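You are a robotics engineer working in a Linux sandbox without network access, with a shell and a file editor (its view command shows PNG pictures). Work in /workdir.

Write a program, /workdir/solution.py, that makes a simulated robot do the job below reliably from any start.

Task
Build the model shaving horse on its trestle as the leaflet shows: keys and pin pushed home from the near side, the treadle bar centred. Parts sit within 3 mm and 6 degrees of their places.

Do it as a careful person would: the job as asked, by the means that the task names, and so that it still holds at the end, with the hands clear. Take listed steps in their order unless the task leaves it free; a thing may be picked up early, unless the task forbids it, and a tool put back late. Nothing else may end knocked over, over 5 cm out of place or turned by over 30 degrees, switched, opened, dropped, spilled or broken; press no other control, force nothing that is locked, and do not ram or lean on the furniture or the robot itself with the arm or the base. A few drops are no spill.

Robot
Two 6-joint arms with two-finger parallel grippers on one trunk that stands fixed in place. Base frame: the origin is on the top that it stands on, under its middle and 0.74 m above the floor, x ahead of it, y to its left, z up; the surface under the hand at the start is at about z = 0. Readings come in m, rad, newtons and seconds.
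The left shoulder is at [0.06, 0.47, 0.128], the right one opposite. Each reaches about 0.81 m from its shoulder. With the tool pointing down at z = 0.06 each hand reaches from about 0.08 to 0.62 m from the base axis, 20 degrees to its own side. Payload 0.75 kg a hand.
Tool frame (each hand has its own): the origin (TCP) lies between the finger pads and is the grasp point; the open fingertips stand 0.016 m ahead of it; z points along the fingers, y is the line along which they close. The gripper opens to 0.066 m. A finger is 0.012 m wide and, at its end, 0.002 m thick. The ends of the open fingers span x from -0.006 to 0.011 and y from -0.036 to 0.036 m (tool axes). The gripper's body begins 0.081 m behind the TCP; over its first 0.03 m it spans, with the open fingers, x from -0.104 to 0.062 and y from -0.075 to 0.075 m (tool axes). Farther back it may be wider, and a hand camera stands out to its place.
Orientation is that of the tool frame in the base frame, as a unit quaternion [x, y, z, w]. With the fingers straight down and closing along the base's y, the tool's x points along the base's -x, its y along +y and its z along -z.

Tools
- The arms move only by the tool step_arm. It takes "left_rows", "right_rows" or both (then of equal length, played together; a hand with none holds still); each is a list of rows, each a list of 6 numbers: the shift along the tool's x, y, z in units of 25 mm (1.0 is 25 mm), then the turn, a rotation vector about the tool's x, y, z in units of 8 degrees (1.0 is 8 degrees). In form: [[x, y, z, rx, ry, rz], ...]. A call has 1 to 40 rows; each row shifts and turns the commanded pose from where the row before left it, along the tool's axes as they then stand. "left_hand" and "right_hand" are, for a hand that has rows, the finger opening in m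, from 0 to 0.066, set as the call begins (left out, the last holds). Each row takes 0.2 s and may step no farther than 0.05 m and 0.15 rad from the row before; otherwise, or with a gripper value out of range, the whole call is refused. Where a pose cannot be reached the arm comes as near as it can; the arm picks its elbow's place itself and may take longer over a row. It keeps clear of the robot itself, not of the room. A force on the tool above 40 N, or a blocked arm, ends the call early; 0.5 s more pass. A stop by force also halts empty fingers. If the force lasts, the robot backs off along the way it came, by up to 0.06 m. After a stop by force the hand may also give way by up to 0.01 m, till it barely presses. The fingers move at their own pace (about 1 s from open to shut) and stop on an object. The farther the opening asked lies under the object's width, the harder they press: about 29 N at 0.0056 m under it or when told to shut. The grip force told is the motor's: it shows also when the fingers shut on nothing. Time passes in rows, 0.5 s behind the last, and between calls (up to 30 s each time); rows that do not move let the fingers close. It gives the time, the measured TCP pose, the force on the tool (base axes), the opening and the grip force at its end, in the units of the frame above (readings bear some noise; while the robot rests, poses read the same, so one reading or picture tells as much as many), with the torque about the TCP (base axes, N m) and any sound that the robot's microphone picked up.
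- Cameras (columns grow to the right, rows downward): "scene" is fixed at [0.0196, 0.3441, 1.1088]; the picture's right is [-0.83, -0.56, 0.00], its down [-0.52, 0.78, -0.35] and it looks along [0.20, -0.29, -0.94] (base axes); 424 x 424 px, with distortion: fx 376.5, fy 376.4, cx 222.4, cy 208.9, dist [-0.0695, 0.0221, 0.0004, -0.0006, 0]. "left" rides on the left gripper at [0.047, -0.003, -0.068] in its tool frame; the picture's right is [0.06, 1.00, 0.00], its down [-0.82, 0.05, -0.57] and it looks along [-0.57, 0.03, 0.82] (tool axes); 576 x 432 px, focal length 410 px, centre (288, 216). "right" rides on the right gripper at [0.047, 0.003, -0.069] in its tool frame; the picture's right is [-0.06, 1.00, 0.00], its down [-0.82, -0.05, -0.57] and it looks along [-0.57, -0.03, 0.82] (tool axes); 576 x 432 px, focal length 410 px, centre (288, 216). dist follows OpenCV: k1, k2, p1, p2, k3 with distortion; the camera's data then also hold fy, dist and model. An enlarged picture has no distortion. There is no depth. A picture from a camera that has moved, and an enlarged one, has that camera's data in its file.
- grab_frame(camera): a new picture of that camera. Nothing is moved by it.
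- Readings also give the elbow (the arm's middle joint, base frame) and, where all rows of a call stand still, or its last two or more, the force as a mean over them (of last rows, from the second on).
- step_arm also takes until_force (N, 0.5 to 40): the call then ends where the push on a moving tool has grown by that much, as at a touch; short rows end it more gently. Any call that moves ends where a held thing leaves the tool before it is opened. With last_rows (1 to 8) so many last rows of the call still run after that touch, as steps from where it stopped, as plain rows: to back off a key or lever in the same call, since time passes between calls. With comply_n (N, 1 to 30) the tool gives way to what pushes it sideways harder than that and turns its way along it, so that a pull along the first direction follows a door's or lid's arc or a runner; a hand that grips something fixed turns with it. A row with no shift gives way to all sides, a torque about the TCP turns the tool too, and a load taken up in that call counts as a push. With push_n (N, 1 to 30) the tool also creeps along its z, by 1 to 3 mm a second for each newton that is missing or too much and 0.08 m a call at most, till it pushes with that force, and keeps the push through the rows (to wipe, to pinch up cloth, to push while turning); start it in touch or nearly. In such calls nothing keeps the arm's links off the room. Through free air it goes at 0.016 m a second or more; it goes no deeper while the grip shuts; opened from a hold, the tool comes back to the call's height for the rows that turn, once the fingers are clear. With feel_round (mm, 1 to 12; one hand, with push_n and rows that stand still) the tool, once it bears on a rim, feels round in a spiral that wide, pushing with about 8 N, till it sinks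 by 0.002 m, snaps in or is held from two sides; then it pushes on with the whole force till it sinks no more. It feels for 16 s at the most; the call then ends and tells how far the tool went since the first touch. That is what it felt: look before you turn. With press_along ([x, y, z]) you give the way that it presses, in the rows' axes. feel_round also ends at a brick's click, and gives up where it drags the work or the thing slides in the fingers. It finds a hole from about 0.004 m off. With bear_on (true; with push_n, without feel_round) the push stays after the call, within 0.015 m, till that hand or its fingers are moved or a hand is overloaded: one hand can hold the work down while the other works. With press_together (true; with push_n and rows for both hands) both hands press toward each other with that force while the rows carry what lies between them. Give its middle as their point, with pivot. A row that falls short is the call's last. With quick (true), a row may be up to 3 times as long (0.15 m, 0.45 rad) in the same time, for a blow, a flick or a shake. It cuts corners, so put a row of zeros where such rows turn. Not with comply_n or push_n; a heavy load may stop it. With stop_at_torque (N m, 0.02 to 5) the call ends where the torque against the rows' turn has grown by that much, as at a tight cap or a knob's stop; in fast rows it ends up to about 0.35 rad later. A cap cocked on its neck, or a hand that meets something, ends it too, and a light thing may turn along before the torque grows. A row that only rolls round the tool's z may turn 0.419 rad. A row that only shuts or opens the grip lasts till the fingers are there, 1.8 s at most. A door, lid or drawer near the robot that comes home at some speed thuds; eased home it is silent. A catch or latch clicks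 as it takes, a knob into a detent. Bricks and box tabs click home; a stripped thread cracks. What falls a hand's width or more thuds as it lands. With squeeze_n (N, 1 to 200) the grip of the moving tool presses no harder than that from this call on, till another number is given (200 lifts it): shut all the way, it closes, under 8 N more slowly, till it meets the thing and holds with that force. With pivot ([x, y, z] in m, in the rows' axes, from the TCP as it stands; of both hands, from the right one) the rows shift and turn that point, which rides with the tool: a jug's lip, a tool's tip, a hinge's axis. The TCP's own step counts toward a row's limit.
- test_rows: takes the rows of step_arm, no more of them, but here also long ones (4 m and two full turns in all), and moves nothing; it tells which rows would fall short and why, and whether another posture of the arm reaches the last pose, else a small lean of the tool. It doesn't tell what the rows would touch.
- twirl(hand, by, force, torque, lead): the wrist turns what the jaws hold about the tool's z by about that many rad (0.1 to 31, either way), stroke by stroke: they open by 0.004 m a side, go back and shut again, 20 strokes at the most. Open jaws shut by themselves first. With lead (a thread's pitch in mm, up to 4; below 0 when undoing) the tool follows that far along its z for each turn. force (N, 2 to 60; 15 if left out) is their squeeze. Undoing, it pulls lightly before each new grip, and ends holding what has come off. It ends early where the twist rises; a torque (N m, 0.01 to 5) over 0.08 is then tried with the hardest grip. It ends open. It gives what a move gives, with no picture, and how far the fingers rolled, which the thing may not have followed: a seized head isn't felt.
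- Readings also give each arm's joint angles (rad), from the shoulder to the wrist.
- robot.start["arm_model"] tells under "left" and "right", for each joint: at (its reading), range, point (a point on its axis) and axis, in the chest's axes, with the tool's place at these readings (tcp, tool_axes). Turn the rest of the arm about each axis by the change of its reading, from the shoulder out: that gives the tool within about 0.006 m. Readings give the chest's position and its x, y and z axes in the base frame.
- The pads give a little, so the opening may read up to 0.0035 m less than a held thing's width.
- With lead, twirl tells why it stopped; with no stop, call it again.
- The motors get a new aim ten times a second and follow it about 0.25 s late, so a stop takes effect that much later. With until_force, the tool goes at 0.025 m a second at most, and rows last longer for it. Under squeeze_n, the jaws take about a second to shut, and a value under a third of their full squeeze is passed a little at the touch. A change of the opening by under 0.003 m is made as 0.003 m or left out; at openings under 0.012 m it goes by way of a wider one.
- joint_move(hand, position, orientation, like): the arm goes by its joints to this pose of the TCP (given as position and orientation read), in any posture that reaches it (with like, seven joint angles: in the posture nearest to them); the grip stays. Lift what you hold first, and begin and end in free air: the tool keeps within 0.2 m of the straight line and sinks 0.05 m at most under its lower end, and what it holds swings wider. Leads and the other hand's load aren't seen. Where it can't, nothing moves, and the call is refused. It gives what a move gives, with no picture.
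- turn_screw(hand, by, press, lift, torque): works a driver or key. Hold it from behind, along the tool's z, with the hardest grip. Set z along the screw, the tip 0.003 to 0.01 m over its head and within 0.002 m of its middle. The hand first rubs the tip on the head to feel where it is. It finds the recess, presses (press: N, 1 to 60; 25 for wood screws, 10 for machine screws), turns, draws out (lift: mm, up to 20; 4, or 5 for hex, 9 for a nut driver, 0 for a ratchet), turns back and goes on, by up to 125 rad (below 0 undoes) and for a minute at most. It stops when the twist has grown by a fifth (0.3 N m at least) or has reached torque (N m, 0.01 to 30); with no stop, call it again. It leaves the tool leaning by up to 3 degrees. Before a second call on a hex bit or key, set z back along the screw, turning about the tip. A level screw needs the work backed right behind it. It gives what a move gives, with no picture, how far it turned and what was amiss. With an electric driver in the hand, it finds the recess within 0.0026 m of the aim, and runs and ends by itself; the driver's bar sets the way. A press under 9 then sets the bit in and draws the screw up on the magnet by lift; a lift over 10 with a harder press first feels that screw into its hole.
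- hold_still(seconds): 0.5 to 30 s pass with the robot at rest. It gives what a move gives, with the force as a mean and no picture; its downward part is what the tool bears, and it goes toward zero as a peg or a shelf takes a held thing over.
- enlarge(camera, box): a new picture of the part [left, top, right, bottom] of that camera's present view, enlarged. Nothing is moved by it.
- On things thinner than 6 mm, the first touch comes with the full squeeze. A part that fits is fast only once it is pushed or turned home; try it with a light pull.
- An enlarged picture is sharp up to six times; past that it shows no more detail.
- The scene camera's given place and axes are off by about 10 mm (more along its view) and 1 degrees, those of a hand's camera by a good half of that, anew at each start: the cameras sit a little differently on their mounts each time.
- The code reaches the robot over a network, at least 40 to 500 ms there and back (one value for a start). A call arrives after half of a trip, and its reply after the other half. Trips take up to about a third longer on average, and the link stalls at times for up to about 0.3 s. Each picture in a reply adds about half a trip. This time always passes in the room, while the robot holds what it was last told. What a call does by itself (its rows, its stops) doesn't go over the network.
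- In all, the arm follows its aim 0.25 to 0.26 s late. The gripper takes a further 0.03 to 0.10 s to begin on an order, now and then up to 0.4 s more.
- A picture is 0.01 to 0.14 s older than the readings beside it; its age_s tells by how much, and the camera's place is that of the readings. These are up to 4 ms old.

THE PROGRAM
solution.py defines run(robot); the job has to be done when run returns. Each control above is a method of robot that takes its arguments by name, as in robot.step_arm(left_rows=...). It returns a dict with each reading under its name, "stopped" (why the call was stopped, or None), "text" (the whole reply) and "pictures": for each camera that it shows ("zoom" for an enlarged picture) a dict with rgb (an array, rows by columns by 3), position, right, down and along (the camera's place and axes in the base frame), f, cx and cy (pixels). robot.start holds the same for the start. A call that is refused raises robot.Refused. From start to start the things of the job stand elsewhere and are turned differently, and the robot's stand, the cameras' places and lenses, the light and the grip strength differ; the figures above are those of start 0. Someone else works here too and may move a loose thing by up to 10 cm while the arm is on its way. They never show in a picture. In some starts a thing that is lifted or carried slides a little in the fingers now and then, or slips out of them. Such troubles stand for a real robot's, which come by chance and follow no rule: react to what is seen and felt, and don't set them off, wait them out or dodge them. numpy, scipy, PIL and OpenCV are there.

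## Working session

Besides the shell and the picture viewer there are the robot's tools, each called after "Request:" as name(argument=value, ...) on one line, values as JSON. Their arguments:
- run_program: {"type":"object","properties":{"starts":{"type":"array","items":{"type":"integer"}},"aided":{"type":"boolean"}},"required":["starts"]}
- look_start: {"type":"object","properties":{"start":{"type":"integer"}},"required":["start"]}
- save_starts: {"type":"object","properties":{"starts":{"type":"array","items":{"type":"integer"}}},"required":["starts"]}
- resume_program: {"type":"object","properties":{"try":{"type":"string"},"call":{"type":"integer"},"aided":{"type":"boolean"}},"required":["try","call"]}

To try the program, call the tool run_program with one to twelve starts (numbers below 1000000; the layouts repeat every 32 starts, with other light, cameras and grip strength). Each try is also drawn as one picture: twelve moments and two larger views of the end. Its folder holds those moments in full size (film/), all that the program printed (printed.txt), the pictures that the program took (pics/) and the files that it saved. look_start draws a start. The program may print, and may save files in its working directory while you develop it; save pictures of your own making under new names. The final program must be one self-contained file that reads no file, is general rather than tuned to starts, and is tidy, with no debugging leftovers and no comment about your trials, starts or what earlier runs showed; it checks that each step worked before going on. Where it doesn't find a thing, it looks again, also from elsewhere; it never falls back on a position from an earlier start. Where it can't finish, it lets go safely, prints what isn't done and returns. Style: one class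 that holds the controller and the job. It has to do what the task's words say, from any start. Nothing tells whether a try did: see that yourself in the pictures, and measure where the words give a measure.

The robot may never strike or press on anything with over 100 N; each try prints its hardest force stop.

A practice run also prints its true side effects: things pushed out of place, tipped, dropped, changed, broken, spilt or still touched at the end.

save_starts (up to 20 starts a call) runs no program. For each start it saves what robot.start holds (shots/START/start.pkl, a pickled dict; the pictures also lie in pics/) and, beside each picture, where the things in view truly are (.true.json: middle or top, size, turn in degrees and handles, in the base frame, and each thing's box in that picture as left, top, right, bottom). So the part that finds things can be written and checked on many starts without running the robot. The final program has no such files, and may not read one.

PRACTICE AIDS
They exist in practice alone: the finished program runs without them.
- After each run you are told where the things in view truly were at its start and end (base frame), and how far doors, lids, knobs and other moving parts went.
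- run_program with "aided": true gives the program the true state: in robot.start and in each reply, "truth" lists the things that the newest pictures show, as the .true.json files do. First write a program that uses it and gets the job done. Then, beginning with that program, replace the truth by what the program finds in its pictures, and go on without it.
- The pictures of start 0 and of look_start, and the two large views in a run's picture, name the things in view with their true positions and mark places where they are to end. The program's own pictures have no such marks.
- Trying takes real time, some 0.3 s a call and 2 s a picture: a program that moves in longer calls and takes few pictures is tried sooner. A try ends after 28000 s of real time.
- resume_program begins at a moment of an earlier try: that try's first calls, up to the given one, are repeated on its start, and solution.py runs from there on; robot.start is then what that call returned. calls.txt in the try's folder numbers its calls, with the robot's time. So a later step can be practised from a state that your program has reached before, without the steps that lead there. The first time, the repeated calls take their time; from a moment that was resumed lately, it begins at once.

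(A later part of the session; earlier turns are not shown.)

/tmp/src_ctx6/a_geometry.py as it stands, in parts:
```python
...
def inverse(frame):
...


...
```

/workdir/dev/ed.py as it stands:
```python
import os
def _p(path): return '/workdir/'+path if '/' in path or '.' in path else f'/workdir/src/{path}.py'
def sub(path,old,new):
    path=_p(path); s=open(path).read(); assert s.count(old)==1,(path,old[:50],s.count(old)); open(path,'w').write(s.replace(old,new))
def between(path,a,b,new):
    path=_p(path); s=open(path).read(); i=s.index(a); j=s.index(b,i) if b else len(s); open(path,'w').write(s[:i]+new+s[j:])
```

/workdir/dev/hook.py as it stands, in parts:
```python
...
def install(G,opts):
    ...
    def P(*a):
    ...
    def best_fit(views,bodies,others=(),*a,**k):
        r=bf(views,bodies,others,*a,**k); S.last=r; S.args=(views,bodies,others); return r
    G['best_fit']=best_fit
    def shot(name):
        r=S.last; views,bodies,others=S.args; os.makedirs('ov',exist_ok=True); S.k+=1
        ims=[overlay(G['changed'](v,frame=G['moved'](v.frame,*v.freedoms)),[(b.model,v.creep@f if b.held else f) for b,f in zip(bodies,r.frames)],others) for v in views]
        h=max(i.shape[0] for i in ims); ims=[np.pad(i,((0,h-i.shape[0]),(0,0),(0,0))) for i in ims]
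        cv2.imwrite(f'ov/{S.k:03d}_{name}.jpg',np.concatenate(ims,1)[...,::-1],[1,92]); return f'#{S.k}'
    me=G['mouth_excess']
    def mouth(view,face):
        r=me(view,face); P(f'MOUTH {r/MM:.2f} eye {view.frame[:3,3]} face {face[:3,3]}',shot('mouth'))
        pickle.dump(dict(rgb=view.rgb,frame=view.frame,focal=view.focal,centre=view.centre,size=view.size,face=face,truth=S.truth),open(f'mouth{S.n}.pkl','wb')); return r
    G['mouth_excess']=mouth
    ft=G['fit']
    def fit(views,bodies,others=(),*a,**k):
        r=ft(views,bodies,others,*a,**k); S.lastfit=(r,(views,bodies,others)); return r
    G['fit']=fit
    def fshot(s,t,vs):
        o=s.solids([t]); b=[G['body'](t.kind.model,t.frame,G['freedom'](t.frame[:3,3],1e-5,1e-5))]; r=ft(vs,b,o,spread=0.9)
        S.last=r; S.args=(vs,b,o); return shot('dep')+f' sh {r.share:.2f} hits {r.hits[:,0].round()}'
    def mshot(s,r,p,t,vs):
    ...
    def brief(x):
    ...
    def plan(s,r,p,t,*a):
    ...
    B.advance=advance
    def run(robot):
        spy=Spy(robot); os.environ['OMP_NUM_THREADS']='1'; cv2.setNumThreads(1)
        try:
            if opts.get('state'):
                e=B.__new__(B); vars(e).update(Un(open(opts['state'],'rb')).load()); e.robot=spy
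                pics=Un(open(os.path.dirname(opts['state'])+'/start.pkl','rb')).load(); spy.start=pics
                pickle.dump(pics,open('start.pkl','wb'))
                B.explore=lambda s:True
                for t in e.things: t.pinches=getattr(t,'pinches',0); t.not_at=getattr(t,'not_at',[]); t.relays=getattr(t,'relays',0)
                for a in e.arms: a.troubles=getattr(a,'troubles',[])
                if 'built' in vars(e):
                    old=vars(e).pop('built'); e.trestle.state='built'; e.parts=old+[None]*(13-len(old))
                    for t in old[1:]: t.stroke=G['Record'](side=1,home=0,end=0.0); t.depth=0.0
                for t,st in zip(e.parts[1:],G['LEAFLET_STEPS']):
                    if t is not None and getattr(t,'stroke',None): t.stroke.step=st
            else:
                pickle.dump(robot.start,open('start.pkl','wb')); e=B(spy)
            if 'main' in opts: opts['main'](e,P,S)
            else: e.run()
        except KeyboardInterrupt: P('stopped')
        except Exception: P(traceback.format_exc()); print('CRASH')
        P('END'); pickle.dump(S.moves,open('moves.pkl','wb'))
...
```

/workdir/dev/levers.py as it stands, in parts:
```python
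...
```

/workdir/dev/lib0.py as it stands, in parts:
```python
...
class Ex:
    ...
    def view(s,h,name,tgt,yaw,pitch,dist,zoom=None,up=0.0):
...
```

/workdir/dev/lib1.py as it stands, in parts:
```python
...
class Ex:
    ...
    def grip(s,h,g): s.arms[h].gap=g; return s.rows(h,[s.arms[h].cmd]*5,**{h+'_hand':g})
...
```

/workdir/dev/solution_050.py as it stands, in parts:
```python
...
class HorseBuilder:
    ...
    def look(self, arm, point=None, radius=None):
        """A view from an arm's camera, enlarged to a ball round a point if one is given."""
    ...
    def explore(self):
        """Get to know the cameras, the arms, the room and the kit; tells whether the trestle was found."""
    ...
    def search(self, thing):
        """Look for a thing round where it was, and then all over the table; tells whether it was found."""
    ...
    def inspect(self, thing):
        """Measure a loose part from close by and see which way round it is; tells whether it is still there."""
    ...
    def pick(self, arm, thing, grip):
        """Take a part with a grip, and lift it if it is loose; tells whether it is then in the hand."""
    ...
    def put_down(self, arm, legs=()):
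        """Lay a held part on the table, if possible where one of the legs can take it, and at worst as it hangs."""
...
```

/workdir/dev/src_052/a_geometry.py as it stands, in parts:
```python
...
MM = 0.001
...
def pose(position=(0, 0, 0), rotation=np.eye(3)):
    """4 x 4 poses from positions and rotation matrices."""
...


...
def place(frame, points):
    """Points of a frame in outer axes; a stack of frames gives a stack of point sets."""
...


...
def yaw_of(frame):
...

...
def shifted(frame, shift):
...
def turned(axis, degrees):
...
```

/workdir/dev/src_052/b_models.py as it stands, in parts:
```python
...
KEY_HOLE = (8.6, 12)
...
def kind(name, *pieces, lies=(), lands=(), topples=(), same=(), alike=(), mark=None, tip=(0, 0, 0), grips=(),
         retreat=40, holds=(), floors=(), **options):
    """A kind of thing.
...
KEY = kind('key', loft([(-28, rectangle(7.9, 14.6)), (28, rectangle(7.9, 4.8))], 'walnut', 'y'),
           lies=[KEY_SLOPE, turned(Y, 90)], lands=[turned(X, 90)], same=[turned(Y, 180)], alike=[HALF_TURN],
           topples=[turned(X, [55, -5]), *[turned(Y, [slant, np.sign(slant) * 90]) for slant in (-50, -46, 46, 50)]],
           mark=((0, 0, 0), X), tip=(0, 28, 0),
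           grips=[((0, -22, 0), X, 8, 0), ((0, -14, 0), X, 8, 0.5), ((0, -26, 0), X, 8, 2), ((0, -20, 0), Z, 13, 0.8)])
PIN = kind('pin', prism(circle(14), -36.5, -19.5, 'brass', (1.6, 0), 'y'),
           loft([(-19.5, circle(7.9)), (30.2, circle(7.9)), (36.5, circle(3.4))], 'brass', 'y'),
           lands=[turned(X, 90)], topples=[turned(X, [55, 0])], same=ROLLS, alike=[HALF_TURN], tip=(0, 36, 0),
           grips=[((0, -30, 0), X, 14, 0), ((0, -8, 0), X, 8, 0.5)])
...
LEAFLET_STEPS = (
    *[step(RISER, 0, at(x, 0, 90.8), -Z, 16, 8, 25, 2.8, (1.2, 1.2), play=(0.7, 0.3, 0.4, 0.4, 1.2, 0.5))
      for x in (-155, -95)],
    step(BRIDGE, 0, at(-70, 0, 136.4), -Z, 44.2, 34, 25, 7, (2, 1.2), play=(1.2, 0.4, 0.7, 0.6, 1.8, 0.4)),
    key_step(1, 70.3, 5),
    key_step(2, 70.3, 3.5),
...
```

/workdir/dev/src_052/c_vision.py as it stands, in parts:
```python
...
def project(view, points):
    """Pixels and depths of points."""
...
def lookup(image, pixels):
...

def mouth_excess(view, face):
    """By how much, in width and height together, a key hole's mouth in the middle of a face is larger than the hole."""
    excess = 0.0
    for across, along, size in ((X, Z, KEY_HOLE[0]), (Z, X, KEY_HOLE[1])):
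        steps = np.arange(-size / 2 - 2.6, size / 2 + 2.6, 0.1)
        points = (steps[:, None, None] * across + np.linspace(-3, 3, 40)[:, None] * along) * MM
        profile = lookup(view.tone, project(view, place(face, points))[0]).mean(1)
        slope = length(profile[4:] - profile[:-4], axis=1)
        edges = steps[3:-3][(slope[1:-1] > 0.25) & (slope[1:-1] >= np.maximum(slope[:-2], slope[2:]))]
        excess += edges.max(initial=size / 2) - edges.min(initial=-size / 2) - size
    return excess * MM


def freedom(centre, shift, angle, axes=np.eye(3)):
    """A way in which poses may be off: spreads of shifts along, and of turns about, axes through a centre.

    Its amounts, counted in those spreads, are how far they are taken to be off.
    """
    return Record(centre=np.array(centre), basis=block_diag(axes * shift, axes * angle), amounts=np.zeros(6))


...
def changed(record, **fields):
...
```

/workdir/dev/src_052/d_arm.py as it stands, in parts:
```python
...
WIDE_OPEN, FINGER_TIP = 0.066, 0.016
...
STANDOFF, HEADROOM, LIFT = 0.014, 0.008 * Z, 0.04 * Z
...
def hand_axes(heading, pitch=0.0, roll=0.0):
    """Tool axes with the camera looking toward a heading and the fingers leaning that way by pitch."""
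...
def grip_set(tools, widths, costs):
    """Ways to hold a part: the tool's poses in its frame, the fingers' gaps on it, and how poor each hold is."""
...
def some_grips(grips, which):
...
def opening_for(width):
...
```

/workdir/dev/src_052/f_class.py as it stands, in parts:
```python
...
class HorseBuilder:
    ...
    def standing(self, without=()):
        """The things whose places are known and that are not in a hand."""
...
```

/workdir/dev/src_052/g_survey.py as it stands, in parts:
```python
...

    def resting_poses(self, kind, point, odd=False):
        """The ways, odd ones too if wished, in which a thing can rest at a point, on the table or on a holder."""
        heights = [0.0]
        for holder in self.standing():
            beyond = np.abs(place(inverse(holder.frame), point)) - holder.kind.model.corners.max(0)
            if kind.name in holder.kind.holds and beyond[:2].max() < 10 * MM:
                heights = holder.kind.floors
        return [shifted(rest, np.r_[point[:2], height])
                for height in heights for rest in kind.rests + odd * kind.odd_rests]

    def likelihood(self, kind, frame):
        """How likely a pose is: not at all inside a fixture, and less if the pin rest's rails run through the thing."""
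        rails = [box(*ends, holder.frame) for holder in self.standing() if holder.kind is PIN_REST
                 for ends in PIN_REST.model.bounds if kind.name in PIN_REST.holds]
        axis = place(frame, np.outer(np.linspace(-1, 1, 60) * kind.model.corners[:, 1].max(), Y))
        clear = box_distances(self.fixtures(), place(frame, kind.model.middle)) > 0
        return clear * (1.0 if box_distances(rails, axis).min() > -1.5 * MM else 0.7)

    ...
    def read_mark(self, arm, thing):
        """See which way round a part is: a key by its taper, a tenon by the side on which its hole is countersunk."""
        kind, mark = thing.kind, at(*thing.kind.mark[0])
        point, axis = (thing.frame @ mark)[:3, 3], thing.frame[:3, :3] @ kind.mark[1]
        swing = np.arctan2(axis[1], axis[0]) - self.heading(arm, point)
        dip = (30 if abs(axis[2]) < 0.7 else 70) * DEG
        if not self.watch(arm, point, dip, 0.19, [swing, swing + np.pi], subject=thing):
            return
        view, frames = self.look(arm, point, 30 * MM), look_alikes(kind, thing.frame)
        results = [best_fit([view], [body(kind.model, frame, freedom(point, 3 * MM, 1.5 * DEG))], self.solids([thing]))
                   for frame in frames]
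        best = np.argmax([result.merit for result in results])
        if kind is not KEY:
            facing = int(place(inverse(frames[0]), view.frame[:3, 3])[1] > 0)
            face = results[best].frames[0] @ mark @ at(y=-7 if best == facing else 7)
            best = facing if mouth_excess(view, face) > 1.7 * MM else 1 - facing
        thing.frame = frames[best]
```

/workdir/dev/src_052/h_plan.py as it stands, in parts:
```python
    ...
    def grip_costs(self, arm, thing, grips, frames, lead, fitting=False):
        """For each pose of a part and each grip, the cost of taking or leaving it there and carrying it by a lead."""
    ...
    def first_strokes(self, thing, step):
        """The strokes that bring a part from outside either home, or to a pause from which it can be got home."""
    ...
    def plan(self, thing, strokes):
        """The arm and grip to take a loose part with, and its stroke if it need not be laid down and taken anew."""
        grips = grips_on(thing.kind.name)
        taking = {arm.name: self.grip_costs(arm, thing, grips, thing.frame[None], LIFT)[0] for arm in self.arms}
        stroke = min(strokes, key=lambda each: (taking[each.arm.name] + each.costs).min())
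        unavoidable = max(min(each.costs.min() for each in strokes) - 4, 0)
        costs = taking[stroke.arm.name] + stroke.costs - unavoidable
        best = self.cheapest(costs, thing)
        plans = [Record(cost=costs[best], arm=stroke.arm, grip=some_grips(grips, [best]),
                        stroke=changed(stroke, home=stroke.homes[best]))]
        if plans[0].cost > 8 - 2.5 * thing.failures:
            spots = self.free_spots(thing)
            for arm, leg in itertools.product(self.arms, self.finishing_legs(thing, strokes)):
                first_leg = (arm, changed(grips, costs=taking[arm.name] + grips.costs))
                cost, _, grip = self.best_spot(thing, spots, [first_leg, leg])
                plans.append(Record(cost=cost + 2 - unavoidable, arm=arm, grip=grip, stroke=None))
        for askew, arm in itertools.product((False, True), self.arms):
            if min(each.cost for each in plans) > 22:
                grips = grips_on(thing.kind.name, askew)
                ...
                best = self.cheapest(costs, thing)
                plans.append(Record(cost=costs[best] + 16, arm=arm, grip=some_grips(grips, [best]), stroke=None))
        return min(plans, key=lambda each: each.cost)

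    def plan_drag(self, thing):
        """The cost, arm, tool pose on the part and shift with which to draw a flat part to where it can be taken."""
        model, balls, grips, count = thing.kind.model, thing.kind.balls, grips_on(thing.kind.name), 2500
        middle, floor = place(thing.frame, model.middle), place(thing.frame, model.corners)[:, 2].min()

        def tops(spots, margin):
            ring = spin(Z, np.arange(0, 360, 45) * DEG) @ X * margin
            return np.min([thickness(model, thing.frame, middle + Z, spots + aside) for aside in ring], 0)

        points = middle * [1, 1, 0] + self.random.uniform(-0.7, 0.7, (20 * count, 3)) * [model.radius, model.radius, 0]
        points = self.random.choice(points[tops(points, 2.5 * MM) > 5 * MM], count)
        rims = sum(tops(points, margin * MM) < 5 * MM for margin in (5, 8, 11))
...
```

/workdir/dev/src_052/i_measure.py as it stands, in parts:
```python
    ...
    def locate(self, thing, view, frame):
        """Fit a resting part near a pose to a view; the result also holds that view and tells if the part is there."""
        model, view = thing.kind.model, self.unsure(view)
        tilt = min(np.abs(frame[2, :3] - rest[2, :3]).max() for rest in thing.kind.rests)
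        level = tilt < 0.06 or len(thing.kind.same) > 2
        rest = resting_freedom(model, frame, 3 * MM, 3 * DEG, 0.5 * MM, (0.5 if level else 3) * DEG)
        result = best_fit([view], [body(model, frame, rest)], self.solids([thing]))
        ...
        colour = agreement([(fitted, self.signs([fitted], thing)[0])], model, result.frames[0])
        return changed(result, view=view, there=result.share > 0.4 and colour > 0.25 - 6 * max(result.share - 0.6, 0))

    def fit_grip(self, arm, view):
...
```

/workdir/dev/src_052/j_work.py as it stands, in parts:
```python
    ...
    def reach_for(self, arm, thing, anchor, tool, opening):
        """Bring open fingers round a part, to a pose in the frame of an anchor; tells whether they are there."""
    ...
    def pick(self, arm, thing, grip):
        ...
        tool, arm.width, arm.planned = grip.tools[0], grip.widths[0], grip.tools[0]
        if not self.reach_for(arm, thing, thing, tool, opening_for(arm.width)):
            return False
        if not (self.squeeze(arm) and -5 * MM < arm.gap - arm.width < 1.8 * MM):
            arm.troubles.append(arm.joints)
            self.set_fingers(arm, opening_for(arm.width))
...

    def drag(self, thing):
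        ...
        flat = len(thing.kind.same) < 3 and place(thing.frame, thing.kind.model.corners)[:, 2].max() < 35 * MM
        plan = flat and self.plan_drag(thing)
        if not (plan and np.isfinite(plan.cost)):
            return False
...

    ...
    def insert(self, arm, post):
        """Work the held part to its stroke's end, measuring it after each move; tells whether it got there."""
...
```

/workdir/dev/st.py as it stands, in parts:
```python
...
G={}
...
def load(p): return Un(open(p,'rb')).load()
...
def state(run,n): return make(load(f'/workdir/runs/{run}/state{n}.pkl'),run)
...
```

```bash
cd /workdir && grep -n "^def hand_axes" -A6 src/*.py; grep -n "^def yaw_of" -A3 src/*.py; grep -n "^def pose" -A8 src/*.py; python3 - <<'E'
import sys; sys.path.insert(0,'dev')
from ed import *
between('c_vision','def mouth_excess','def freedom(','''def countersink(view, face):
    """How clearly the key hole in the middle of a face is countersunk: more than 1 if it is.

    Its mouth is then larger than the hole: a little by its bold edges, or much by its faint ones.
    """
    excess = np.zeros(2)
    for across, along, size in ((X, Z, KEY_HOLE[0]), (Z, X, KEY_HOLE[1])):
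        steps = np.arange(-size / 2 - 2.6, size / 2 + 2.6, 0.1)
        points = (steps[:, None, None] * across + np.linspace(-3, 3, 40)[:, None] * along) * MM
        profile = lookup(view.tone, project(view, place(face, points))[0]).mean(1)
        slope = length(profile[4:] - profile[:-4], axis=1)
        peaks = slope[1:-1] * (slope[1:-1] >= np.maximum(slope[:-2], slope[2:]))
        excess += [max(np.ptp(np.r_[0, steps[3:-3][peaks > least]]) - size, 0) for least in (0.33, 0.25)]
    return np.max(excess / [0.35, 2.1])


''')
sub('g_survey','mouth_excess(view, face) > 1.7 * MM','countersink(view, face) > 1')
between('g_survey','    def resting_poses','    def likelihood','''    def holder_at(self, kind, point):
        """The kind of holder on or in which a thing at a point rests, if any."""
        for holder in self.standing():
            beyond = np.abs(place(inverse(holder.frame), point)) - holder.kind.model.corners.max(0)
            if kind.name in holder.kind.holds and beyond[:2].max() < 10 * MM:
                return holder.kind
        return None

    def resting_poses(self, kind, point, odd=False):
        """The ways, odd ones too if wished, in which a thing can rest at a point, on the table or on a holder."""
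        holder = self.holder_at(kind, point)
        return [shifted(rest, np.r_[point[:2], height])
                for height in (holder.floors if holder else [0.0]) for rest in kind.rests + odd * kind.odd_rests]

''')
sub('i_measure','''        """Fit a resting part near a pose to a view; the result also holds that view and tells if the part is there."""
''','''        """Fit a resting part near a pose to a view; the result also holds that view and tells if the part is there.

        Its colour counts the less the better its edges match, above all that of the pin, which mirrors the room.
        """
''')
sub('i_measure','''        return changed(result, view=view, there=result.share > 0.4 and colour > 0.25 - 6 * max(result.share - 0.6, 0))
''','''        least = 0.25 - (12 * max(result.share - 0.52, 0) if thing.kind is PIN else 6 * max(result.share - 0.6, 0))
        return changed(result, view=view, there=result.share > 0.4 and colour > least)
''')
sub('h_plan','''                plans.append(Record(cost=costs[best] + 16, arm=arm, grip=some_grips(grips, [best]), stroke=None))
        return min(plans, key=lambda each: each.cost)
''','''                plans.append(Record(cost=costs[best] + 16, arm=arm, grip=some_grips(grips, [best]), stroke=None))
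        if thing.kind is KEY and thing.frame[2, 3] < 9 * MM and self.holder_at(KEY, thing.frame[:3, 3]):
            plans += [self.plan_crest(arm, thing) for arm in self.arms]
        return min(plans, key=lambda each: each.cost)

    def plan_crest(self, arm, key):
        """The plan to take a key that lies between the pin rest's rails by the top of its head, which stands out."""
        crest = place(key.frame, -23 * MM * Y) * [1, 1, 0] + (10 * MM + FINGER_TIP) * Z
        heading = yaw_of(key.frame @ turned(Z, 90))
        tools = np.array([inverse(key.frame) @ pose(crest, hand_axes(heading + flip)) for flip in (0, np.pi)])
        grips = grip_set(tools, [8 * MM] * 2, np.zeros(2))
        costs = self.grip_costs(arm, key, grips, shifted(key.frame, 10 * MM * Z)[None], LIFT)[0]
        return Record(cost=costs.min() + 16, arm=arm, grip=some_grips(grips, [costs.argmin()]), stroke=None)
''')
sub('j_work','''        plan = flat and self.plan_drag(thing)
''','''        plan = flat and not self.holder_at(thing.kind, thing.frame[:3, 3]) and self.plan_drag(thing)
''')
sub('j_work','''        if not self.reach_for(arm, thing, thing, tool, opening_for(arm.width)):
            return False
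''','''        if not self.reach_for(arm, thing, thing, tool, opening_for(arm.width)):
            arm.troubles += [arm.joints] * (thing.failures > 0)
            return False
''')
sub('dev/hook.py',"me=G['mouth_excess']","me=G['countersink']")
sub('dev/hook.py',"G['mouth_excess']=mouth","G['countersink']=mouth")
sub('dev/hook.py',"MOUTH {r/MM:.2f}","MOUTH {r:.2f}")
E
cat > /tmp/t2.py <<'E'
import sys; sys.path.insert(0,'/workdir/dev')
from st import *
import re
for run,n in(('052_start376',1002),('052_start408',970)):
    e=state(run,n); key=[t for t in e.things if t.kind is KEY and t.state in('loose','lost')][0]; key.state='loose'; key.failures=0
    p=e.plan(key,e.first_strokes(key,LEAFLET_STEPS[9])); print(p.cost,p.arm.name,p.grip.tools[0],key.frame@p.grip.tools[0])
lab={d[0]:d[1] for d in pickle.load(open('/tmp/mouths.pkl','rb'))}; out=[]
for f in sorted(glob.glob('/workdir/runs/*/mouth*.pkl')):
    d=pickle.load(open(f,'rb')); n=f.split('/')[-2]+':'+re.findall(r'mouth(\d+)',f)[0]
    if n not in lab: continue
    v=Record(frame=d['frame'],focal=d['focal'],centre=d['centre'],size=d['size'],tone=cv2.GaussianBlur(np.sqrt(d['rgb'].astype(np.float32) + 8), (0, 0), 0.7))
    out.append((round(float(countersink(v,d['face'])),2),bool(lab[n]),n))
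print(sorted(o for o in out if not o[1])[-5:]); print(sorted(o for o in out if o[1])[:7])
E
timeout 500 python3 /tmp/t2.py
```

```text
src/d_arm.py:85:def hand_axes(heading, pitch=0.0, roll=0.0):
src/d_arm.py-86-    """Tool axes with the camera looking toward a heading and the fingers leaning that way by pitch."""
src/d_arm.py-87-    return spin(Z, heading) @ spin(X, roll) @ spin(Y, -pitch) @ np.diag([-1.0, 1, -1])
src/d_arm.py-88-
src/d_arm.py-89-
src/d_arm.py-90-def finger_balls(gap):
src/d_arm.py-91-    """Balls that cover both fingers at an opening."""
src/a_geometry.py:63:def yaw_of(frame):
src/a_geometry.py-64-    return np.arctan2(frame[1, 0], frame[0, 0])
src/a_geometry.py-65-
src/a_geometry.py-66-
src/a_geometry.py:27:def pose(position=(0, 0, 0), rotation=np.eye(3)):
src/a_geometry.py-28-    """4 x 4 poses from positions and rotation matrices."""
src/a_geometry.py-29-    result = np.zeros(np.broadcast_shapes(np.shape(position)[:-1], rotation.shape[:-2]) + (4, 4))
src/a_geometry.py-30-    result[..., :3, :3], result[..., :3, 3], result[..., 3, 3] = rotation, position, 1
src/a_geometry.py-31-    return result
src/a_geometry.py-32-
src/a_geometry.py-33-
src/a_geometry.py-34-def skew(v):
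src/a_geometry.py-35-    return np.array([[0, -v[2], v[1]], [v[2], 0, -v[0]], [-v[1], v[0], 0]])
16.479143678026684 right [[ 0.   -1.    0.   -0.  ]
 [-1.    0.    0.08 -0.02]
 [-0.08 -0.   -1.    0.02]
 [ 0.    0.    0.    1.  ]] [[ 0.33 -0.94  0.    0.24]
 [-0.94 -0.33 -0.   -0.34]
 [-0.    0.   -1.    0.03]
 [ 0.    0.    0.    1.  ]]
16.468158951781593 right [[ 0.    1.   -0.01  0.  ]
 [ 1.   -0.    0.08 -0.02]
 [ 0.08 -0.01 -1.    0.02]
 [ 0.    0.    0.    1.  ]] [[-0.34  0.94  0.    0.24]
 [ 0.94  0.34  0.   -0.34]
 [-0.    0.   -1.    0.03]
 [ 0.    0.    0.    1.  ]]
[(0.29, False, '044_start260:164'), (0.29, False, '051_start324:166'), (0.33, False, '039_start211:199'), (0.57, False, '052_start370:103'), (0.86, False, '038_start164:198')]
[(0.0, True, '039_start205:664'), (1.43, True, '052_start376:598'), (1.43, True, '052_start408:575'), (1.71, True, '044_start247:545'), (1.71, True, '052_start408:547'), (2.0, True, '044_start244:546'), (2.29, True, '038_start190:534')]
```

```bash
cd /workdir && python3 - <<'E'
import sys; sys.path.insert(0,'dev')
from ed import *
sub('j_work','''            arm.troubles += [arm.joints] * (thing.failures > 0)
''','''            if thing.failures:
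                arm.troubles.append(arm.joints)
''')
sub('dev/hook.py',"    def run(robot):\n","""    def crest(e,P,S):
        e.explore(); keys=[t for t in e.things if t.kind.name=='key' and t.frame is not None and e.holder_at(t.kind,t.frame[:3,3])]
        P('KEYS',[brief(k) for k in keys]); key=min(keys,key=lambda k:k.frame[2,3])
        for _ in range(4):
            if key.state=='lost' and not e.search(key): break
            if not e.inspect(key): key.state='lost'; continue
            p=min((e.plan_crest(a,key) for a in e.arms),key=lambda p:p.cost); P('CREST',p.cost,brief(key))
            if np.isfinite(p.cost) and e.pick(p.arm,key,p.grip):
                e.look(p.arm); e.put_down(p.arm); P('DONE',brief(key)); e.inspect(key); break
            key.failures+=1; key.state='lost'
    if opts.get('crest'): opts['main']=crest
    def run(robot):
""")
E
cat mk.sh; ./mk.sh "tmax=1100,fails=12,crest=1"
```

```text
#!/bin/bash
# mk.sh            -> final solution.py;  mk.sh "opts" -> dev build with hooks
cd /workdir; cat src/*.py > solution.py
if [ $# -gt 0 ]; then printf '\nimport sys; sys.path.insert(0,"/workdir/dev"); import hook; hook.install(globals(),dict(%s))\n' "$1" >> solution.py; fi
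timeout 100 python3 -c "exec(open('solution.py').read())"
```

Request:
run_program(starts=[440,472,504,536,568,600], aided=true)

```text
start 440: the program ran to its end; ended at 324 s after 133 calls; force stops 0; side effects: none; picture: runs/053_start440/film.png
truly, at the start (base frame, m): model trestle middle [0.29, 0.052, 0.064], turned -93.0 degrees; cherry riser middle [0.123, 0.343, 0.045], turned -35.0 degrees; cherry riser middle [0.487, 0.09, 0.045], turned -101.0 degrees; slotted bridge middle [0.537, 0.365, 0.01], turned -98.0 degrees; maple lever middle [0.34, 0.337, 0.105], turned -90.0 degrees; walnut horse head middle [0.357, -0.331, 0.011], turned -139.0 degrees; brass pivot pin middle [0.197, -0.198, 0.016], turned -75.0 degrees; walnut treadle bar middle [0.211, -0.238, 0.016], turned -75.0 degrees; tapered walnut key middle [0.222, -0.279, 0.017], turned -75.0 degrees; tapered walnut key middle [0.227, -0.319, 0.005], turned 19.0 degrees; cherry seat board middle [0.085, -0.248, 0.007], turned 21.0 degrees; green leather seat pad middle [0.152, 0.102, 0.008], turned -42.0 degrees; leaflet middle [0.534, -0.243, 0.133], turned -87.0 degrees; pin rest middle [0.222, -0.279, 0.007], turned -75.0 degrees; slotted block middle [0.34, 0.397, 0.012], turned -90.0 degrees
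truly, at the end (base frame, m): model trestle middle [0.29, 0.052, 0.064], turned -93.0 degrees; cherry riser middle [0.123, 0.343, 0.045], turned -35.0 degrees; cherry riser middle [0.487, 0.09, 0.045], turned -101.0 degrees; slotted bridge middle [0.537, 0.365, 0.01], turned -98.0 degrees; maple lever middle [0.34, 0.337, 0.105], turned -90.0 degrees; walnut horse head middle [0.357, -0.331, 0.011], turned -139.0 degrees; brass pivot pin middle [0.197, -0.197, 0.016], turned -74.0 degrees; walnut treadle bar middle [0.211, -0.236, 0.016], turned -74.0 degrees; tapered walnut key middle [0.222, -0.277, 0.017], turned -74.0 degrees; tapered walnut key middle [0.382, -0.233, 0.005], turned 44.0 degrees; tapered walnut key middle [0.201, -0.433, 0.005], turned 138.0 degrees; cherry seat board middle [0.085, -0.248, 0.007], turned 21.0 degrees; green leather seat pad middle [0.152, 0.102, 0.008], turned -42.0 degrees; pin rest middle [0.222, -0.277, 0.007], turned -74.0 degrees; leaflet middle [0.534, -0.243, 0.133], turned -87.0 degrees; slotted block middle [0.34, 0.397, 0.012], turned -90.0 degrees
truly, parts that move: tan card box inner wall turns from 90 (shut) to 0 (open) degrees: -0 at the start, -0 to -0 on the way, -0 at the end

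start 472: the program ran to its end; ended at 331 s after 138 calls; force stops 0; side effects: none; picture: runs/053_start472/film.png
truly, at the start (base frame, m): model trestle middle [0.29, 0.052, 0.064], turned -93.0 degrees; cherry riser middle [0.123, 0.343, 0.045], turned -35.0 degrees; cherry riser middle [0.487, 0.09, 0.045], turned -101.0 degrees; slotted bridge middle [0.537, 0.365, 0.01], turned -98.0 degrees; maple lever middle [0.34, 0.337, 0.105], turned -90.0 degrees; walnut horse head middle [0.357, -0.331, 0.011], turned -139.0 degrees; brass pivot pin middle [0.197, -0.198, 0.016], turned -75.0 degrees; walnut treadle bar middle [0.211, -0.238, 0.016], turned -75.0 degrees; tapered walnut key middle [0.222, -0.279, 0.017], turned -75.0 degrees; tapered walnut key middle [0.227, -0.319, 0.005], turned 19.0 degrees; tapered walnut key middle [0.201, -0.433, 0.005], turned 138.0 degrees; cherry seat board middle [0.085, -0.248, 0.007], turned 21.0 degrees; green leather seat pad middle [0.152, 0.102, 0.008], turned -42.0 degrees; leaflet middle [0.534, -0.243, 0.133], turned -87.0 degrees; pin rest middle [0.222, -0.279, 0.007], turned -75.0 degrees; slotted block middle [0.34, 0.397, 0.012], turned -90.0 degrees
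truly, at the end (base frame, m): model trestle middle [0.29, 0.052, 0.064], turned -93.0 degrees; cherry riser middle [0.123, 0.343, 0.045], turned -35.0 degrees; cherry riser middle [0.487, 0.09, 0.045], turned -101.0 degrees; slotted bridge middle [0.537, 0.365, 0.01], turned -98.0 degrees; maple lever middle [0.34, 0.337, 0.105], turned -90.0 degrees; walnut horse head middle [0.357, -0.331, 0.011], turned -139.0 degrees; brass pivot pin middle [0.2, -0.197, 0.016], turned -76.0 degrees; walnut treadle bar middle [0.214, -0.237, 0.016], turned -76.0 degrees; tapered walnut key middle [0.224, -0.277, 0.017], turned -76.0 degrees; tapered walnut key middle [0.395, -0.274, 0.005], turned -156.0 degrees; tapered walnut key middle [0.201, -0.433, 0.005], turned 138.0 degrees; cherry seat board middle [0.085, -0.248, 0.007], turned 21.0 degrees; green leather seat pad middle [0.152, 0.102, 0.008], turned -42.0 degrees; pin rest middle [0.223, -0.278, 0.007], turned -76.0 degrees; leaflet middle [0.534, -0.243, 0.133], turned -87.0 degrees; slotted block middle [0.34, 0.397, 0.012], turned -90.0 degrees
truly, parts that move: tan card box inner wall turns from 90 (shut) to 0 (open) degrees: -0 at the start, -0 to -0 on the way, -0 at the end

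start 504: the program ran to its end; ended at 319 s after 132 calls; force stops 0; side effects: none; picture: runs/053_start504/film.png
truly, at the start (base frame, m): model trestle middle [0.29, 0.052, 0.064], turned -93.0 degrees; cherry riser middle [0.123, 0.343, 0.045], turned -35.0 degrees; cherry riser middle [0.487, 0.09, 0.045], turned -101.0 degrees; slotted bridge middle [0.537, 0.365, 0.01], turned -98.0 degrees; maple lever middle [0.34, 0.337, 0.105], turned -90.0 degrees; walnut horse head middle [0.357, -0.331, 0.011], turned -139.0 degrees; brass pivot pin middle [0.197, -0.198, 0.016], turned -75.0 degrees; walnut treadle bar middle [0.211, -0.238, 0.016], turned -75.0 degrees; tapered walnut key middle [0.222, -0.279, 0.017], turned -75.0 degrees; tapered walnut key middle [0.227, -0.319, 0.005], turned 19.0 degrees; tapered walnut key middle [0.201, -0.433, 0.005], turned 138.0 degrees; cherry seat board middle [0.085, -0.248, 0.007], turned 21.0 degrees; green leather seat pad middle [0.152, 0.102, 0.008], turned -42.0 degrees; leaflet middle [0.534, -0.243, 0.133], turned -87.0 degrees; pin rest middle [0.222, -0.279, 0.007], turned -75.0 degrees; slotted block middle [0.34, 0.397, 0.012], turned -90.0 degrees
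truly, at the end (base frame, m): model trestle middle [0.29, 0.052, 0.064], turned -93.0 degrees; cherry riser middle [0.123, 0.343, 0.045], turned -35.0 degrees; cherry riser middle [0.487, 0.09, 0.045], turned -101.0 degrees; slotted bridge middle [0.537, 0.365, 0.01], turned -98.0 degrees; maple lever middle [0.34, 0.337, 0.105], turned -90.0 degrees; walnut horse head middle [0.357, -0.331, 0.011], turned -139.0 degrees; brass pivot pin middle [0.198, -0.198, 0.016], turned -75.0 degrees; walnut treadle bar middle [0.211, -0.238, 0.016], turned -75.0 degrees; tapered walnut key middle [0.222, -0.279, 0.017], turned -75.0 degrees; tapered walnut key middle [0.382, -0.233, 0.005], turned 45.0 degrees; tapered walnut key middle [0.201, -0.433, 0.005], turned 138.0 degrees; cherry seat board middle [0.085, -0.248, 0.007], turned 21.0 degrees; green leather seat pad middle [0.152, 0.102, 0.008], turned -42.0 degrees; pin rest middle [0.222, -0.279, 0.007], turned -75.0 degrees; leaflet middle [0.534, -0.243, 0.133], turned -87.0 degrees; slotted block middle [0.34, 0.397, 0.012], turned -90.0 degrees
truly, parts that move: tan card box inner wall turns from 90 (shut) to 0 (open) degrees: -0 at the start, -0 to -0 on the way, -0 at the end

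start 536: the program ran to its end; ended at 319 s after 134 calls; force stops 0; side effects: none; picture: runs/053_start536/film.png
truly, at the start (base frame, m): model trestle middle [0.29, 0.052, 0.064], turned -93.0 degrees; cherry riser middle [0.123, 0.343, 0.045], turned -35.0 degrees; cherry riser middle [0.487, 0.09, 0.045], turned -101.0 degrees; slotted bridge middle [0.537, 0.364, 0.01], turned -98.0 degrees; maple lever middle [0.34, 0.337, 0.105], turned -90.0 degrees; walnut horse head middle [0.357, -0.331, 0.011], turned -139.0 degrees; brass pivot pin middle [0.197, -0.199, 0.016], turned -75.0 degrees; walnut treadle bar middle [0.211, -0.238, 0.016], turned -75.0 degrees; tapered walnut key middle [0.222, -0.279, 0.017], turned -75.0 degrees; tapered walnut key middle [0.226, -0.319, 0.005], turned 19.0 degrees; tapered walnut key middle [0.201, -0.433, 0.005], turned 138.0 degrees; cherry seat board middle [0.085, -0.248, 0.007], turned 21.0 degrees; green leather seat pad middle [0.152, 0.102, 0.008], turned -42.0 degrees; leaflet middle [0.534, -0.243, 0.133], turned -87.0 degrees; pin rest middle [0.222, -0.279, 0.007], turned -75.0 degrees; slotted block middle [0.34, 0.397, 0.012], turned -90.0 degrees
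truly, at the end (base frame, m): model trestle middle [0.29, 0.052, 0.064], turned -93.0 degrees; cherry riser middle [0.123, 0.343, 0.045], turned -35.0 degrees; cherry riser middle [0.487, 0.09, 0.045], turned -101.0 degrees; slotted bridge middle [0.537, 0.364, 0.01], turned -98.0 degrees; maple lever middle [0.34, 0.337, 0.105], turned -90.0 degrees; walnut horse head middle [0.357, -0.331, 0.011], turned -139.0 degrees; brass pivot pin middle [0.197, -0.199, 0.016], turned -76.0 degrees; walnut treadle bar middle [0.21, -0.239, 0.016], turned -76.0 degrees; tapered walnut key middle [0.221, -0.279, 0.017], turned -76.0 degrees; tapered walnut key middle [0.365, -0.232, 0.005], turned 31.0 degrees; tapered walnut key middle [0.201, -0.433, 0.005], turned 138.0 degrees; cherry seat board middle [0.085, -0.248, 0.007], turned 21.0 degrees; green leather seat pad middle [0.152, 0.102, 0.008], turned -42.0 degrees; pin rest middle [0.221, -0.279, 0.007], turned -76.0 degrees; leaflet middle [0.534, -0.243, 0.133], turned -87.0 degrees; slotted block middle [0.34, 0.397, 0.012], turned -90.0 degrees

start 568: the program ran to its end; ended at 340 s after 134 calls; force stops 0; side effects: none; picture: runs/053_start568/film.png
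truly, at the start (base frame, m): model trestle middle [0.29, 0.052, 0.064], turned -93.0 degrees; cherry riser middle [0.123, 0.343, 0.045], turned -35.0 degrees; cherry riser middle [0.487, 0.09, 0.045], turned -101.0 degrees; slotted bridge middle [0.537, 0.364, 0.01], turned -98.0 degrees; maple lever middle [0.34, 0.337, 0.105], turned -90.0 degrees; walnut horse head middle [0.357, -0.331, 0.011], turned -139.0 degrees; brass pivot pin middle [0.197, -0.199, 0.016], turned -75.0 degrees; walnut treadle bar middle [0.211, -0.238, 0.016], turned -75.0 degrees; tapered walnut key middle [0.222, -0.279, 0.017], turned -75.0 degrees; tapered walnut key middle [0.226, -0.319, 0.005], turned 19.0 degrees; tapered walnut key middle [0.201, -0.433, 0.005], turned 138.0 degrees; cherry seat board middle [0.085, -0.248, 0.007], turned 21.0 degrees; green leather seat pad middle [0.152, 0.102, 0.008], turned -42.0 degrees; leaflet middle [0.534, -0.243, 0.133], turned -87.0 degrees; pin rest middle [0.222, -0.279, 0.007], turned -75.0 degrees; slotted block middle [0.34, 0.397, 0.012], turned -90.0 degrees
truly, at the end (base frame, m): model trestle middle [0.29, 0.052, 0.064], turned -93.0 degrees; cherry riser middle [0.123, 0.343, 0.045], turned -35.0 degrees; cherry riser middle [0.487, 0.09, 0.045], turned -101.0 degrees; slotted bridge middle [0.537, 0.364, 0.01], turned -98.0 degrees; maple lever middle [0.34, 0.337, 0.105], turned -90.0 degrees; walnut horse head middle [0.357, -0.331, 0.011], turned -139.0 degrees; brass pivot pin middle [0.195, -0.198, 0.016], turned -73.0 degrees; walnut treadle bar middle [0.211, -0.238, 0.016], turned -74.0 degrees; tapered walnut key middle [0.222, -0.278, 0.017], turned -74.0 degrees; tapered walnut key middle [0.384, -0.267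, 0.005], turned 56.0 degrees; tapered walnut key middle [0.201, -0.433, 0.005], turned 138.0 degrees; cherry seat board middle [0.085, -0.248, 0.007], turned 21.0 degrees; green leather seat pad middle [0.152, 0.102, 0.008], turned -42.0 degrees; pin rest middle [0.222, -0.278, 0.007], turned -74.0 degrees; leaflet middle [0.534, -0.243, 0.133], turned -87.0 degrees; slotted block middle [0.34, 0.397, 0.012], turned -90.0 degrees
truly, parts that move: tan card box inner wall turns from 90 (shut) to 0 (open) degrees: -0 at the start, -0 to -0 on the way, -0 at the end

start 600: the program ran to its end; ended at 375 s after 135 calls; force stops 0; side effects: none; picture: runs/053_start600/film.png
truly, at the start (base frame, m): model trestle middle [0.29, 0.052, 0.064], turned -93.0 degrees; cherry riser middle [0.123, 0.343, 0.045], turned -35.0 degrees; cherry riser middle [0.487, 0.09, 0.045], turned -101.0 degrees; slotted bridge middle [0.537, 0.364, 0.01], turned -98.0 degrees; maple lever middle [0.34, 0.337, 0.105], turned -90.0 degrees; walnut horse head middle [0.357, -0.331, 0.011], turned -139.0 degrees; brass pivot pin middle [0.197, -0.199, 0.016], turned -75.0 degrees; walnut treadle bar middle [0.211, -0.238, 0.016], turned -75.0 degrees; tapered walnut key middle [0.222, -0.279, 0.017], turned -75.0 degrees; tapered walnut key middle [0.201, -0.433, 0.005], turned 138.0 degrees; cherry seat board middle [0.085, -0.248, 0.007], turned 21.0 degrees; green leather seat pad middle [0.152, 0.102, 0.008], turned -42.0 degrees; leaflet middle [0.534, -0.243, 0.133], turned -87.0 degrees; pin rest middle [0.222, -0.279, 0.007], turned -75.0 degrees; slotted block middle [0.34, 0.397, 0.012], turned -90.0 degrees
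truly, at the end (base frame, m): model trestle middle [0.29, 0.052, 0.064], turned -93.0 degrees; cherry riser middle [0.123, 0.343, 0.045], turned -35.0 degrees; cherry riser middle [0.487, 0.09, 0.045], turned -101.0 degrees; slotted bridge middle [0.537, 0.364, 0.01], turned -98.0 degrees; maple lever middle [0.34, 0.337, 0.105], turned -90.0 degrees; walnut horse head middle [0.357, -0.331, 0.011], turned -139.0 degrees; brass pivot pin middle [0.197, -0.198, 0.016], turned -76.0 degrees; walnut treadle bar middle [0.211, -0.238, 0.016], turned -75.0 degrees; tapered walnut key middle [0.222, -0.279, 0.017], turned -75.0 degrees; tapered walnut key middle [0.363, -0.232, 0.005], turned 31.0 degrees; tapered walnut key middle [0.201, -0.433, 0.005], turned 138.0 degrees; cherry seat board middle [0.085, -0.248, 0.007], turned 21.0 degrees; green leather seat pad middle [0.152, 0.102, 0.008], turned -42.0 degrees; pin rest middle [0.221, -0.279, 0.007], turned -76.0 degrees; leaflet middle [0.534, -0.243, 0.133], turned -87.0 degrees; slotted block middle [0.34, 0.397, 0.012], turned -90.0 degrees
truly, parts that move: tan card box left front ear turns from 90 (shut) to 0 (open) degrees: -0 at the start, -0 to -0 on the way, -0 at the end; tan card box inner wall turns from 90 (shut) to 0 (open) degrees: -0 at the start, -0 to -0 on the way, -0 at the end
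```

```bash
cd /workdir; for s in 440 472 504 536 568 600; do echo == $s; W=150 ./lg 053_start$s 85 200 'KEYS|CREST|DONE|squeeze|< pick|find key|Trace|Error'; done; python3 dev/levers.py >/dev/null; for r in runs/05[12]_*; do echo -n "$(basename $r): "; grep -hE "find .*(pin|bar|key):loose" $r/log.txt | head -5 | sed -E 's/.*find (True |False )?//; s/ \([0-9]+s\)//; s/:loose@//; s/ +/ /g' | tr '\n' ' '; echo; done
```

```text
== 440
94 KEYS ['key:loose@[23.3 -32. 0.5]', 'key:loose@[22.9 -28. 1.6]']
102 CREST 16.48222669916526 key:loose@[23.3 -32. 0.5]
117 squeeze gap 7.1 
119 < pick (16s)
130 DONE key:loose@[38.9 -23.2 0.5]
== 472
95 KEYS ['key:loose@[23.3 -32.1 0.5]', 'key:loose@[22.8 -28. 1.6]']
103 CREST 16.446195415898625 key:loose@[23.3 -32. 0.5]
119 squeeze gap 6.9 
121 < pick (17s)
135 DONE key:loose@[40.2 -27.4 0.5]
== 504
94 KEYS ['key:loose@[23.4 -32. 0.5]', 'key:loose@[22.9 -27.9 1.6]']
99 CREST 16.458151385797716 key:loose@[23.4 -32. 0.5]
114 squeeze gap 7.2 
116 < pick (13s)
129 DONE key:loose@[38.9 -23.3 0.5]
== 536
95 KEYS ['key:loose@[23.4 -32. 0.5]', 'key:loose@[22.9 -28. 1.6]']
103 CREST 16.449491491795076 key:loose@[23.3 -32. 0.5]
118 squeeze gap 7.0 
120 < pick (13s)
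131 DONE key:loose@[37.1 -23.2 0.5]
== 568
95 KEYS ['key:loose@[23.3 -32.1 0.5]', 'key:loose@[22.9 -28. 1.6]']
103 CREST 16.456048655169656 key:loose@[23.3 -32. 0.5]
118 squeeze gap 7.8 
120 < pick (16s)
131 DONE key:loose@[39.1 -26.7 0.5]
== 600
95 KEYS ['key:loose@[23.4 -32. 0.5]', 'key:loose@[22.9 -27.9 1.6]']
103 CREST 16.51143889140137 key:loose@[23.3 -32. 0.5]
119 squeeze gap 7.4 
121 < pick (16s)
132 DONE key:loose@[37.1 -23.3 0.5]
051_start323: treadle bar[ 34.8 -27.8 1.6] pin[ 34.5 -23.6 1.8] key[ 18.7 -34.6 0.5] key[ 45.6 -49.7 0.5] key[ 34.6 -32.1 1.7] 
051_start324: treadle bar[ 33. -26. 1.6] pin[ 32.6 -21.7 1.7] key[ 17.3 -38.9 0.5] key[ 43.3 -38.9 0.5] key[ 38.7 -30.8 0.5] 
051_start331: 
051_start334: treadle bar[ 35.9 -30.7 1.5] pin[ 35.6 -26.5 0.9] key[ 26. -51.6 0.5] key[ 21.2 -43. 0.5] key[ 36. -34.9 1.6] 
051_start336: 
051_start338: treadle bar[ 35.6 -24.4 1.7] pin[ 35.3 -20.1 1.7] key[ 28.5 -46.7 0.5] key[ 38.4 -36.4 0.6] key[ 35.7 -28.6 1.6] 
051_start341: treadle bar[ 33.4 -31.3 1.6] pin[ 33. -27.1 1.8] key[ 23.4 -48.9 0.5] key[ 45.1 -44.6 0.5] key[ 33.5 -35.5 1.6] 
051_start344: treadle bar[ 21.7 -23.9 1.6] pin[ 20.5 -19.7 0.8] key[ 20.8 -43.4 0.5] key[ 23.1 -32.1 1.5] key[ 22.8 -27.9 1.6] 
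051_start346: treadle bar[ 29.7 -30.5 1.6] pin[ 29.6 -26.3 1.8] key[ 43.6 -37.5 0.5] key[ 38.6 -29.2 0.5] key[ 41. -43.7 0.5] 
051_start348: treadle bar[ 26.9 -31.4 1.6] pin[ 26.6 -27.2 1.7] key[ 39.5 -51.5 0.5] key[ 27. -35.6 1.6] key[ 27. -39.9 1.6] 
051_start350: treadle bar[ 28.5 -31.5 1.6] pin[ 28.1 -27.3 1.8] key[ 22.2 -38.7 0.5] key[ 39.3 -33.8 0.5] key[ 29.2 -50.8 0.4] 
051_start351: treadle bar[ 19.9 -14.5 1.6] pin[ 19.5 -10.2 1.8] key[ 44.7 -46.8 0.4] key[ 33. -39.7 0.5] key[ 20. -18.7 1.6] 
052_start352: treadle bar[ 20.2 -26.9 1.6] pin[ 19.3 -22.8 1.8] key[ 46.3 -31.7 0.5] key[ 20.9 -31.1 1.6] key[ 21.5 -35.2 1.6] 
052_start353: treadle bar[ 34.9 -26. 1.6] pin[ 34.7 -21.7 1.7] key[ 15.8 -34. 0.5] key[ 23.6 -29. 0.5] key[ 45.1 -47.2 0.5] 
052_start354: treadle bar[ 35.4 -25.4 1.5] pin[ 34.9 -21.1 1.7] key[ 27.6 -42.1 0.5] key[ 16.3 -29. 0.5] key[ 44.7 -41.6 0.5] 
052_start367: treadle bar[ 37.2 -26.9 1.6] pin[ 36.9 -22.7 1.8] key[ 26.9 -38. 0.5] key[ 47.4 -20.3 0.5] key[ 37.1 -35.4 1.6] 
052_start370: treadle bar[ 35.7 -24.5 1.6] pin[ 35.3 -20.2 1.8] key[ 28.4 -46.8 0.5] key[ 35.7 -28.6 1.5] key[ 38.4 -36.4 0.5] 
052_start376: treadle bar[ 21.7 -23.9 1.7] pin[ 20.4 -19.9 1.7] key[ 20.8 -43.4 0.5] key[ 23.3 -32. 0.5] key[ 22.9 -27.9 1.6] 
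052_start378: treadle bar[ 29.7 -30.6 1.6] pin[ 29.7 -26.3 1.8] key[ 43.5 -37.5 0.5] key[ 38.7 -29.2 0.5] key[ 41.1 -43.7 0.5]  
052_start381: treadle bar[ 33.8 -26.4 1.6] pin[ 33.5 -22.2 1.8] key[ 16.9 -29.4 0.5] key[ 25.5 -32.2 0.5] key:loose 
052_start383: treadle bar[ 20. -14.5 1.6] pin[ 19.6 -10.2 1.8] key[ 33. -39.6 0.5] key[ 44.8 -46.8 0.4] key[ 20.2 -18.7 1.6] 
052_start408: treadle bar[ 21.8 -23.9 1.6] pin[ 20.4 -19.9 1.8] key[ 20.9 -43.5 0.5] key[ 23.4 -32. 0.5] key[ 22.9 -27.9 1.6] 
```

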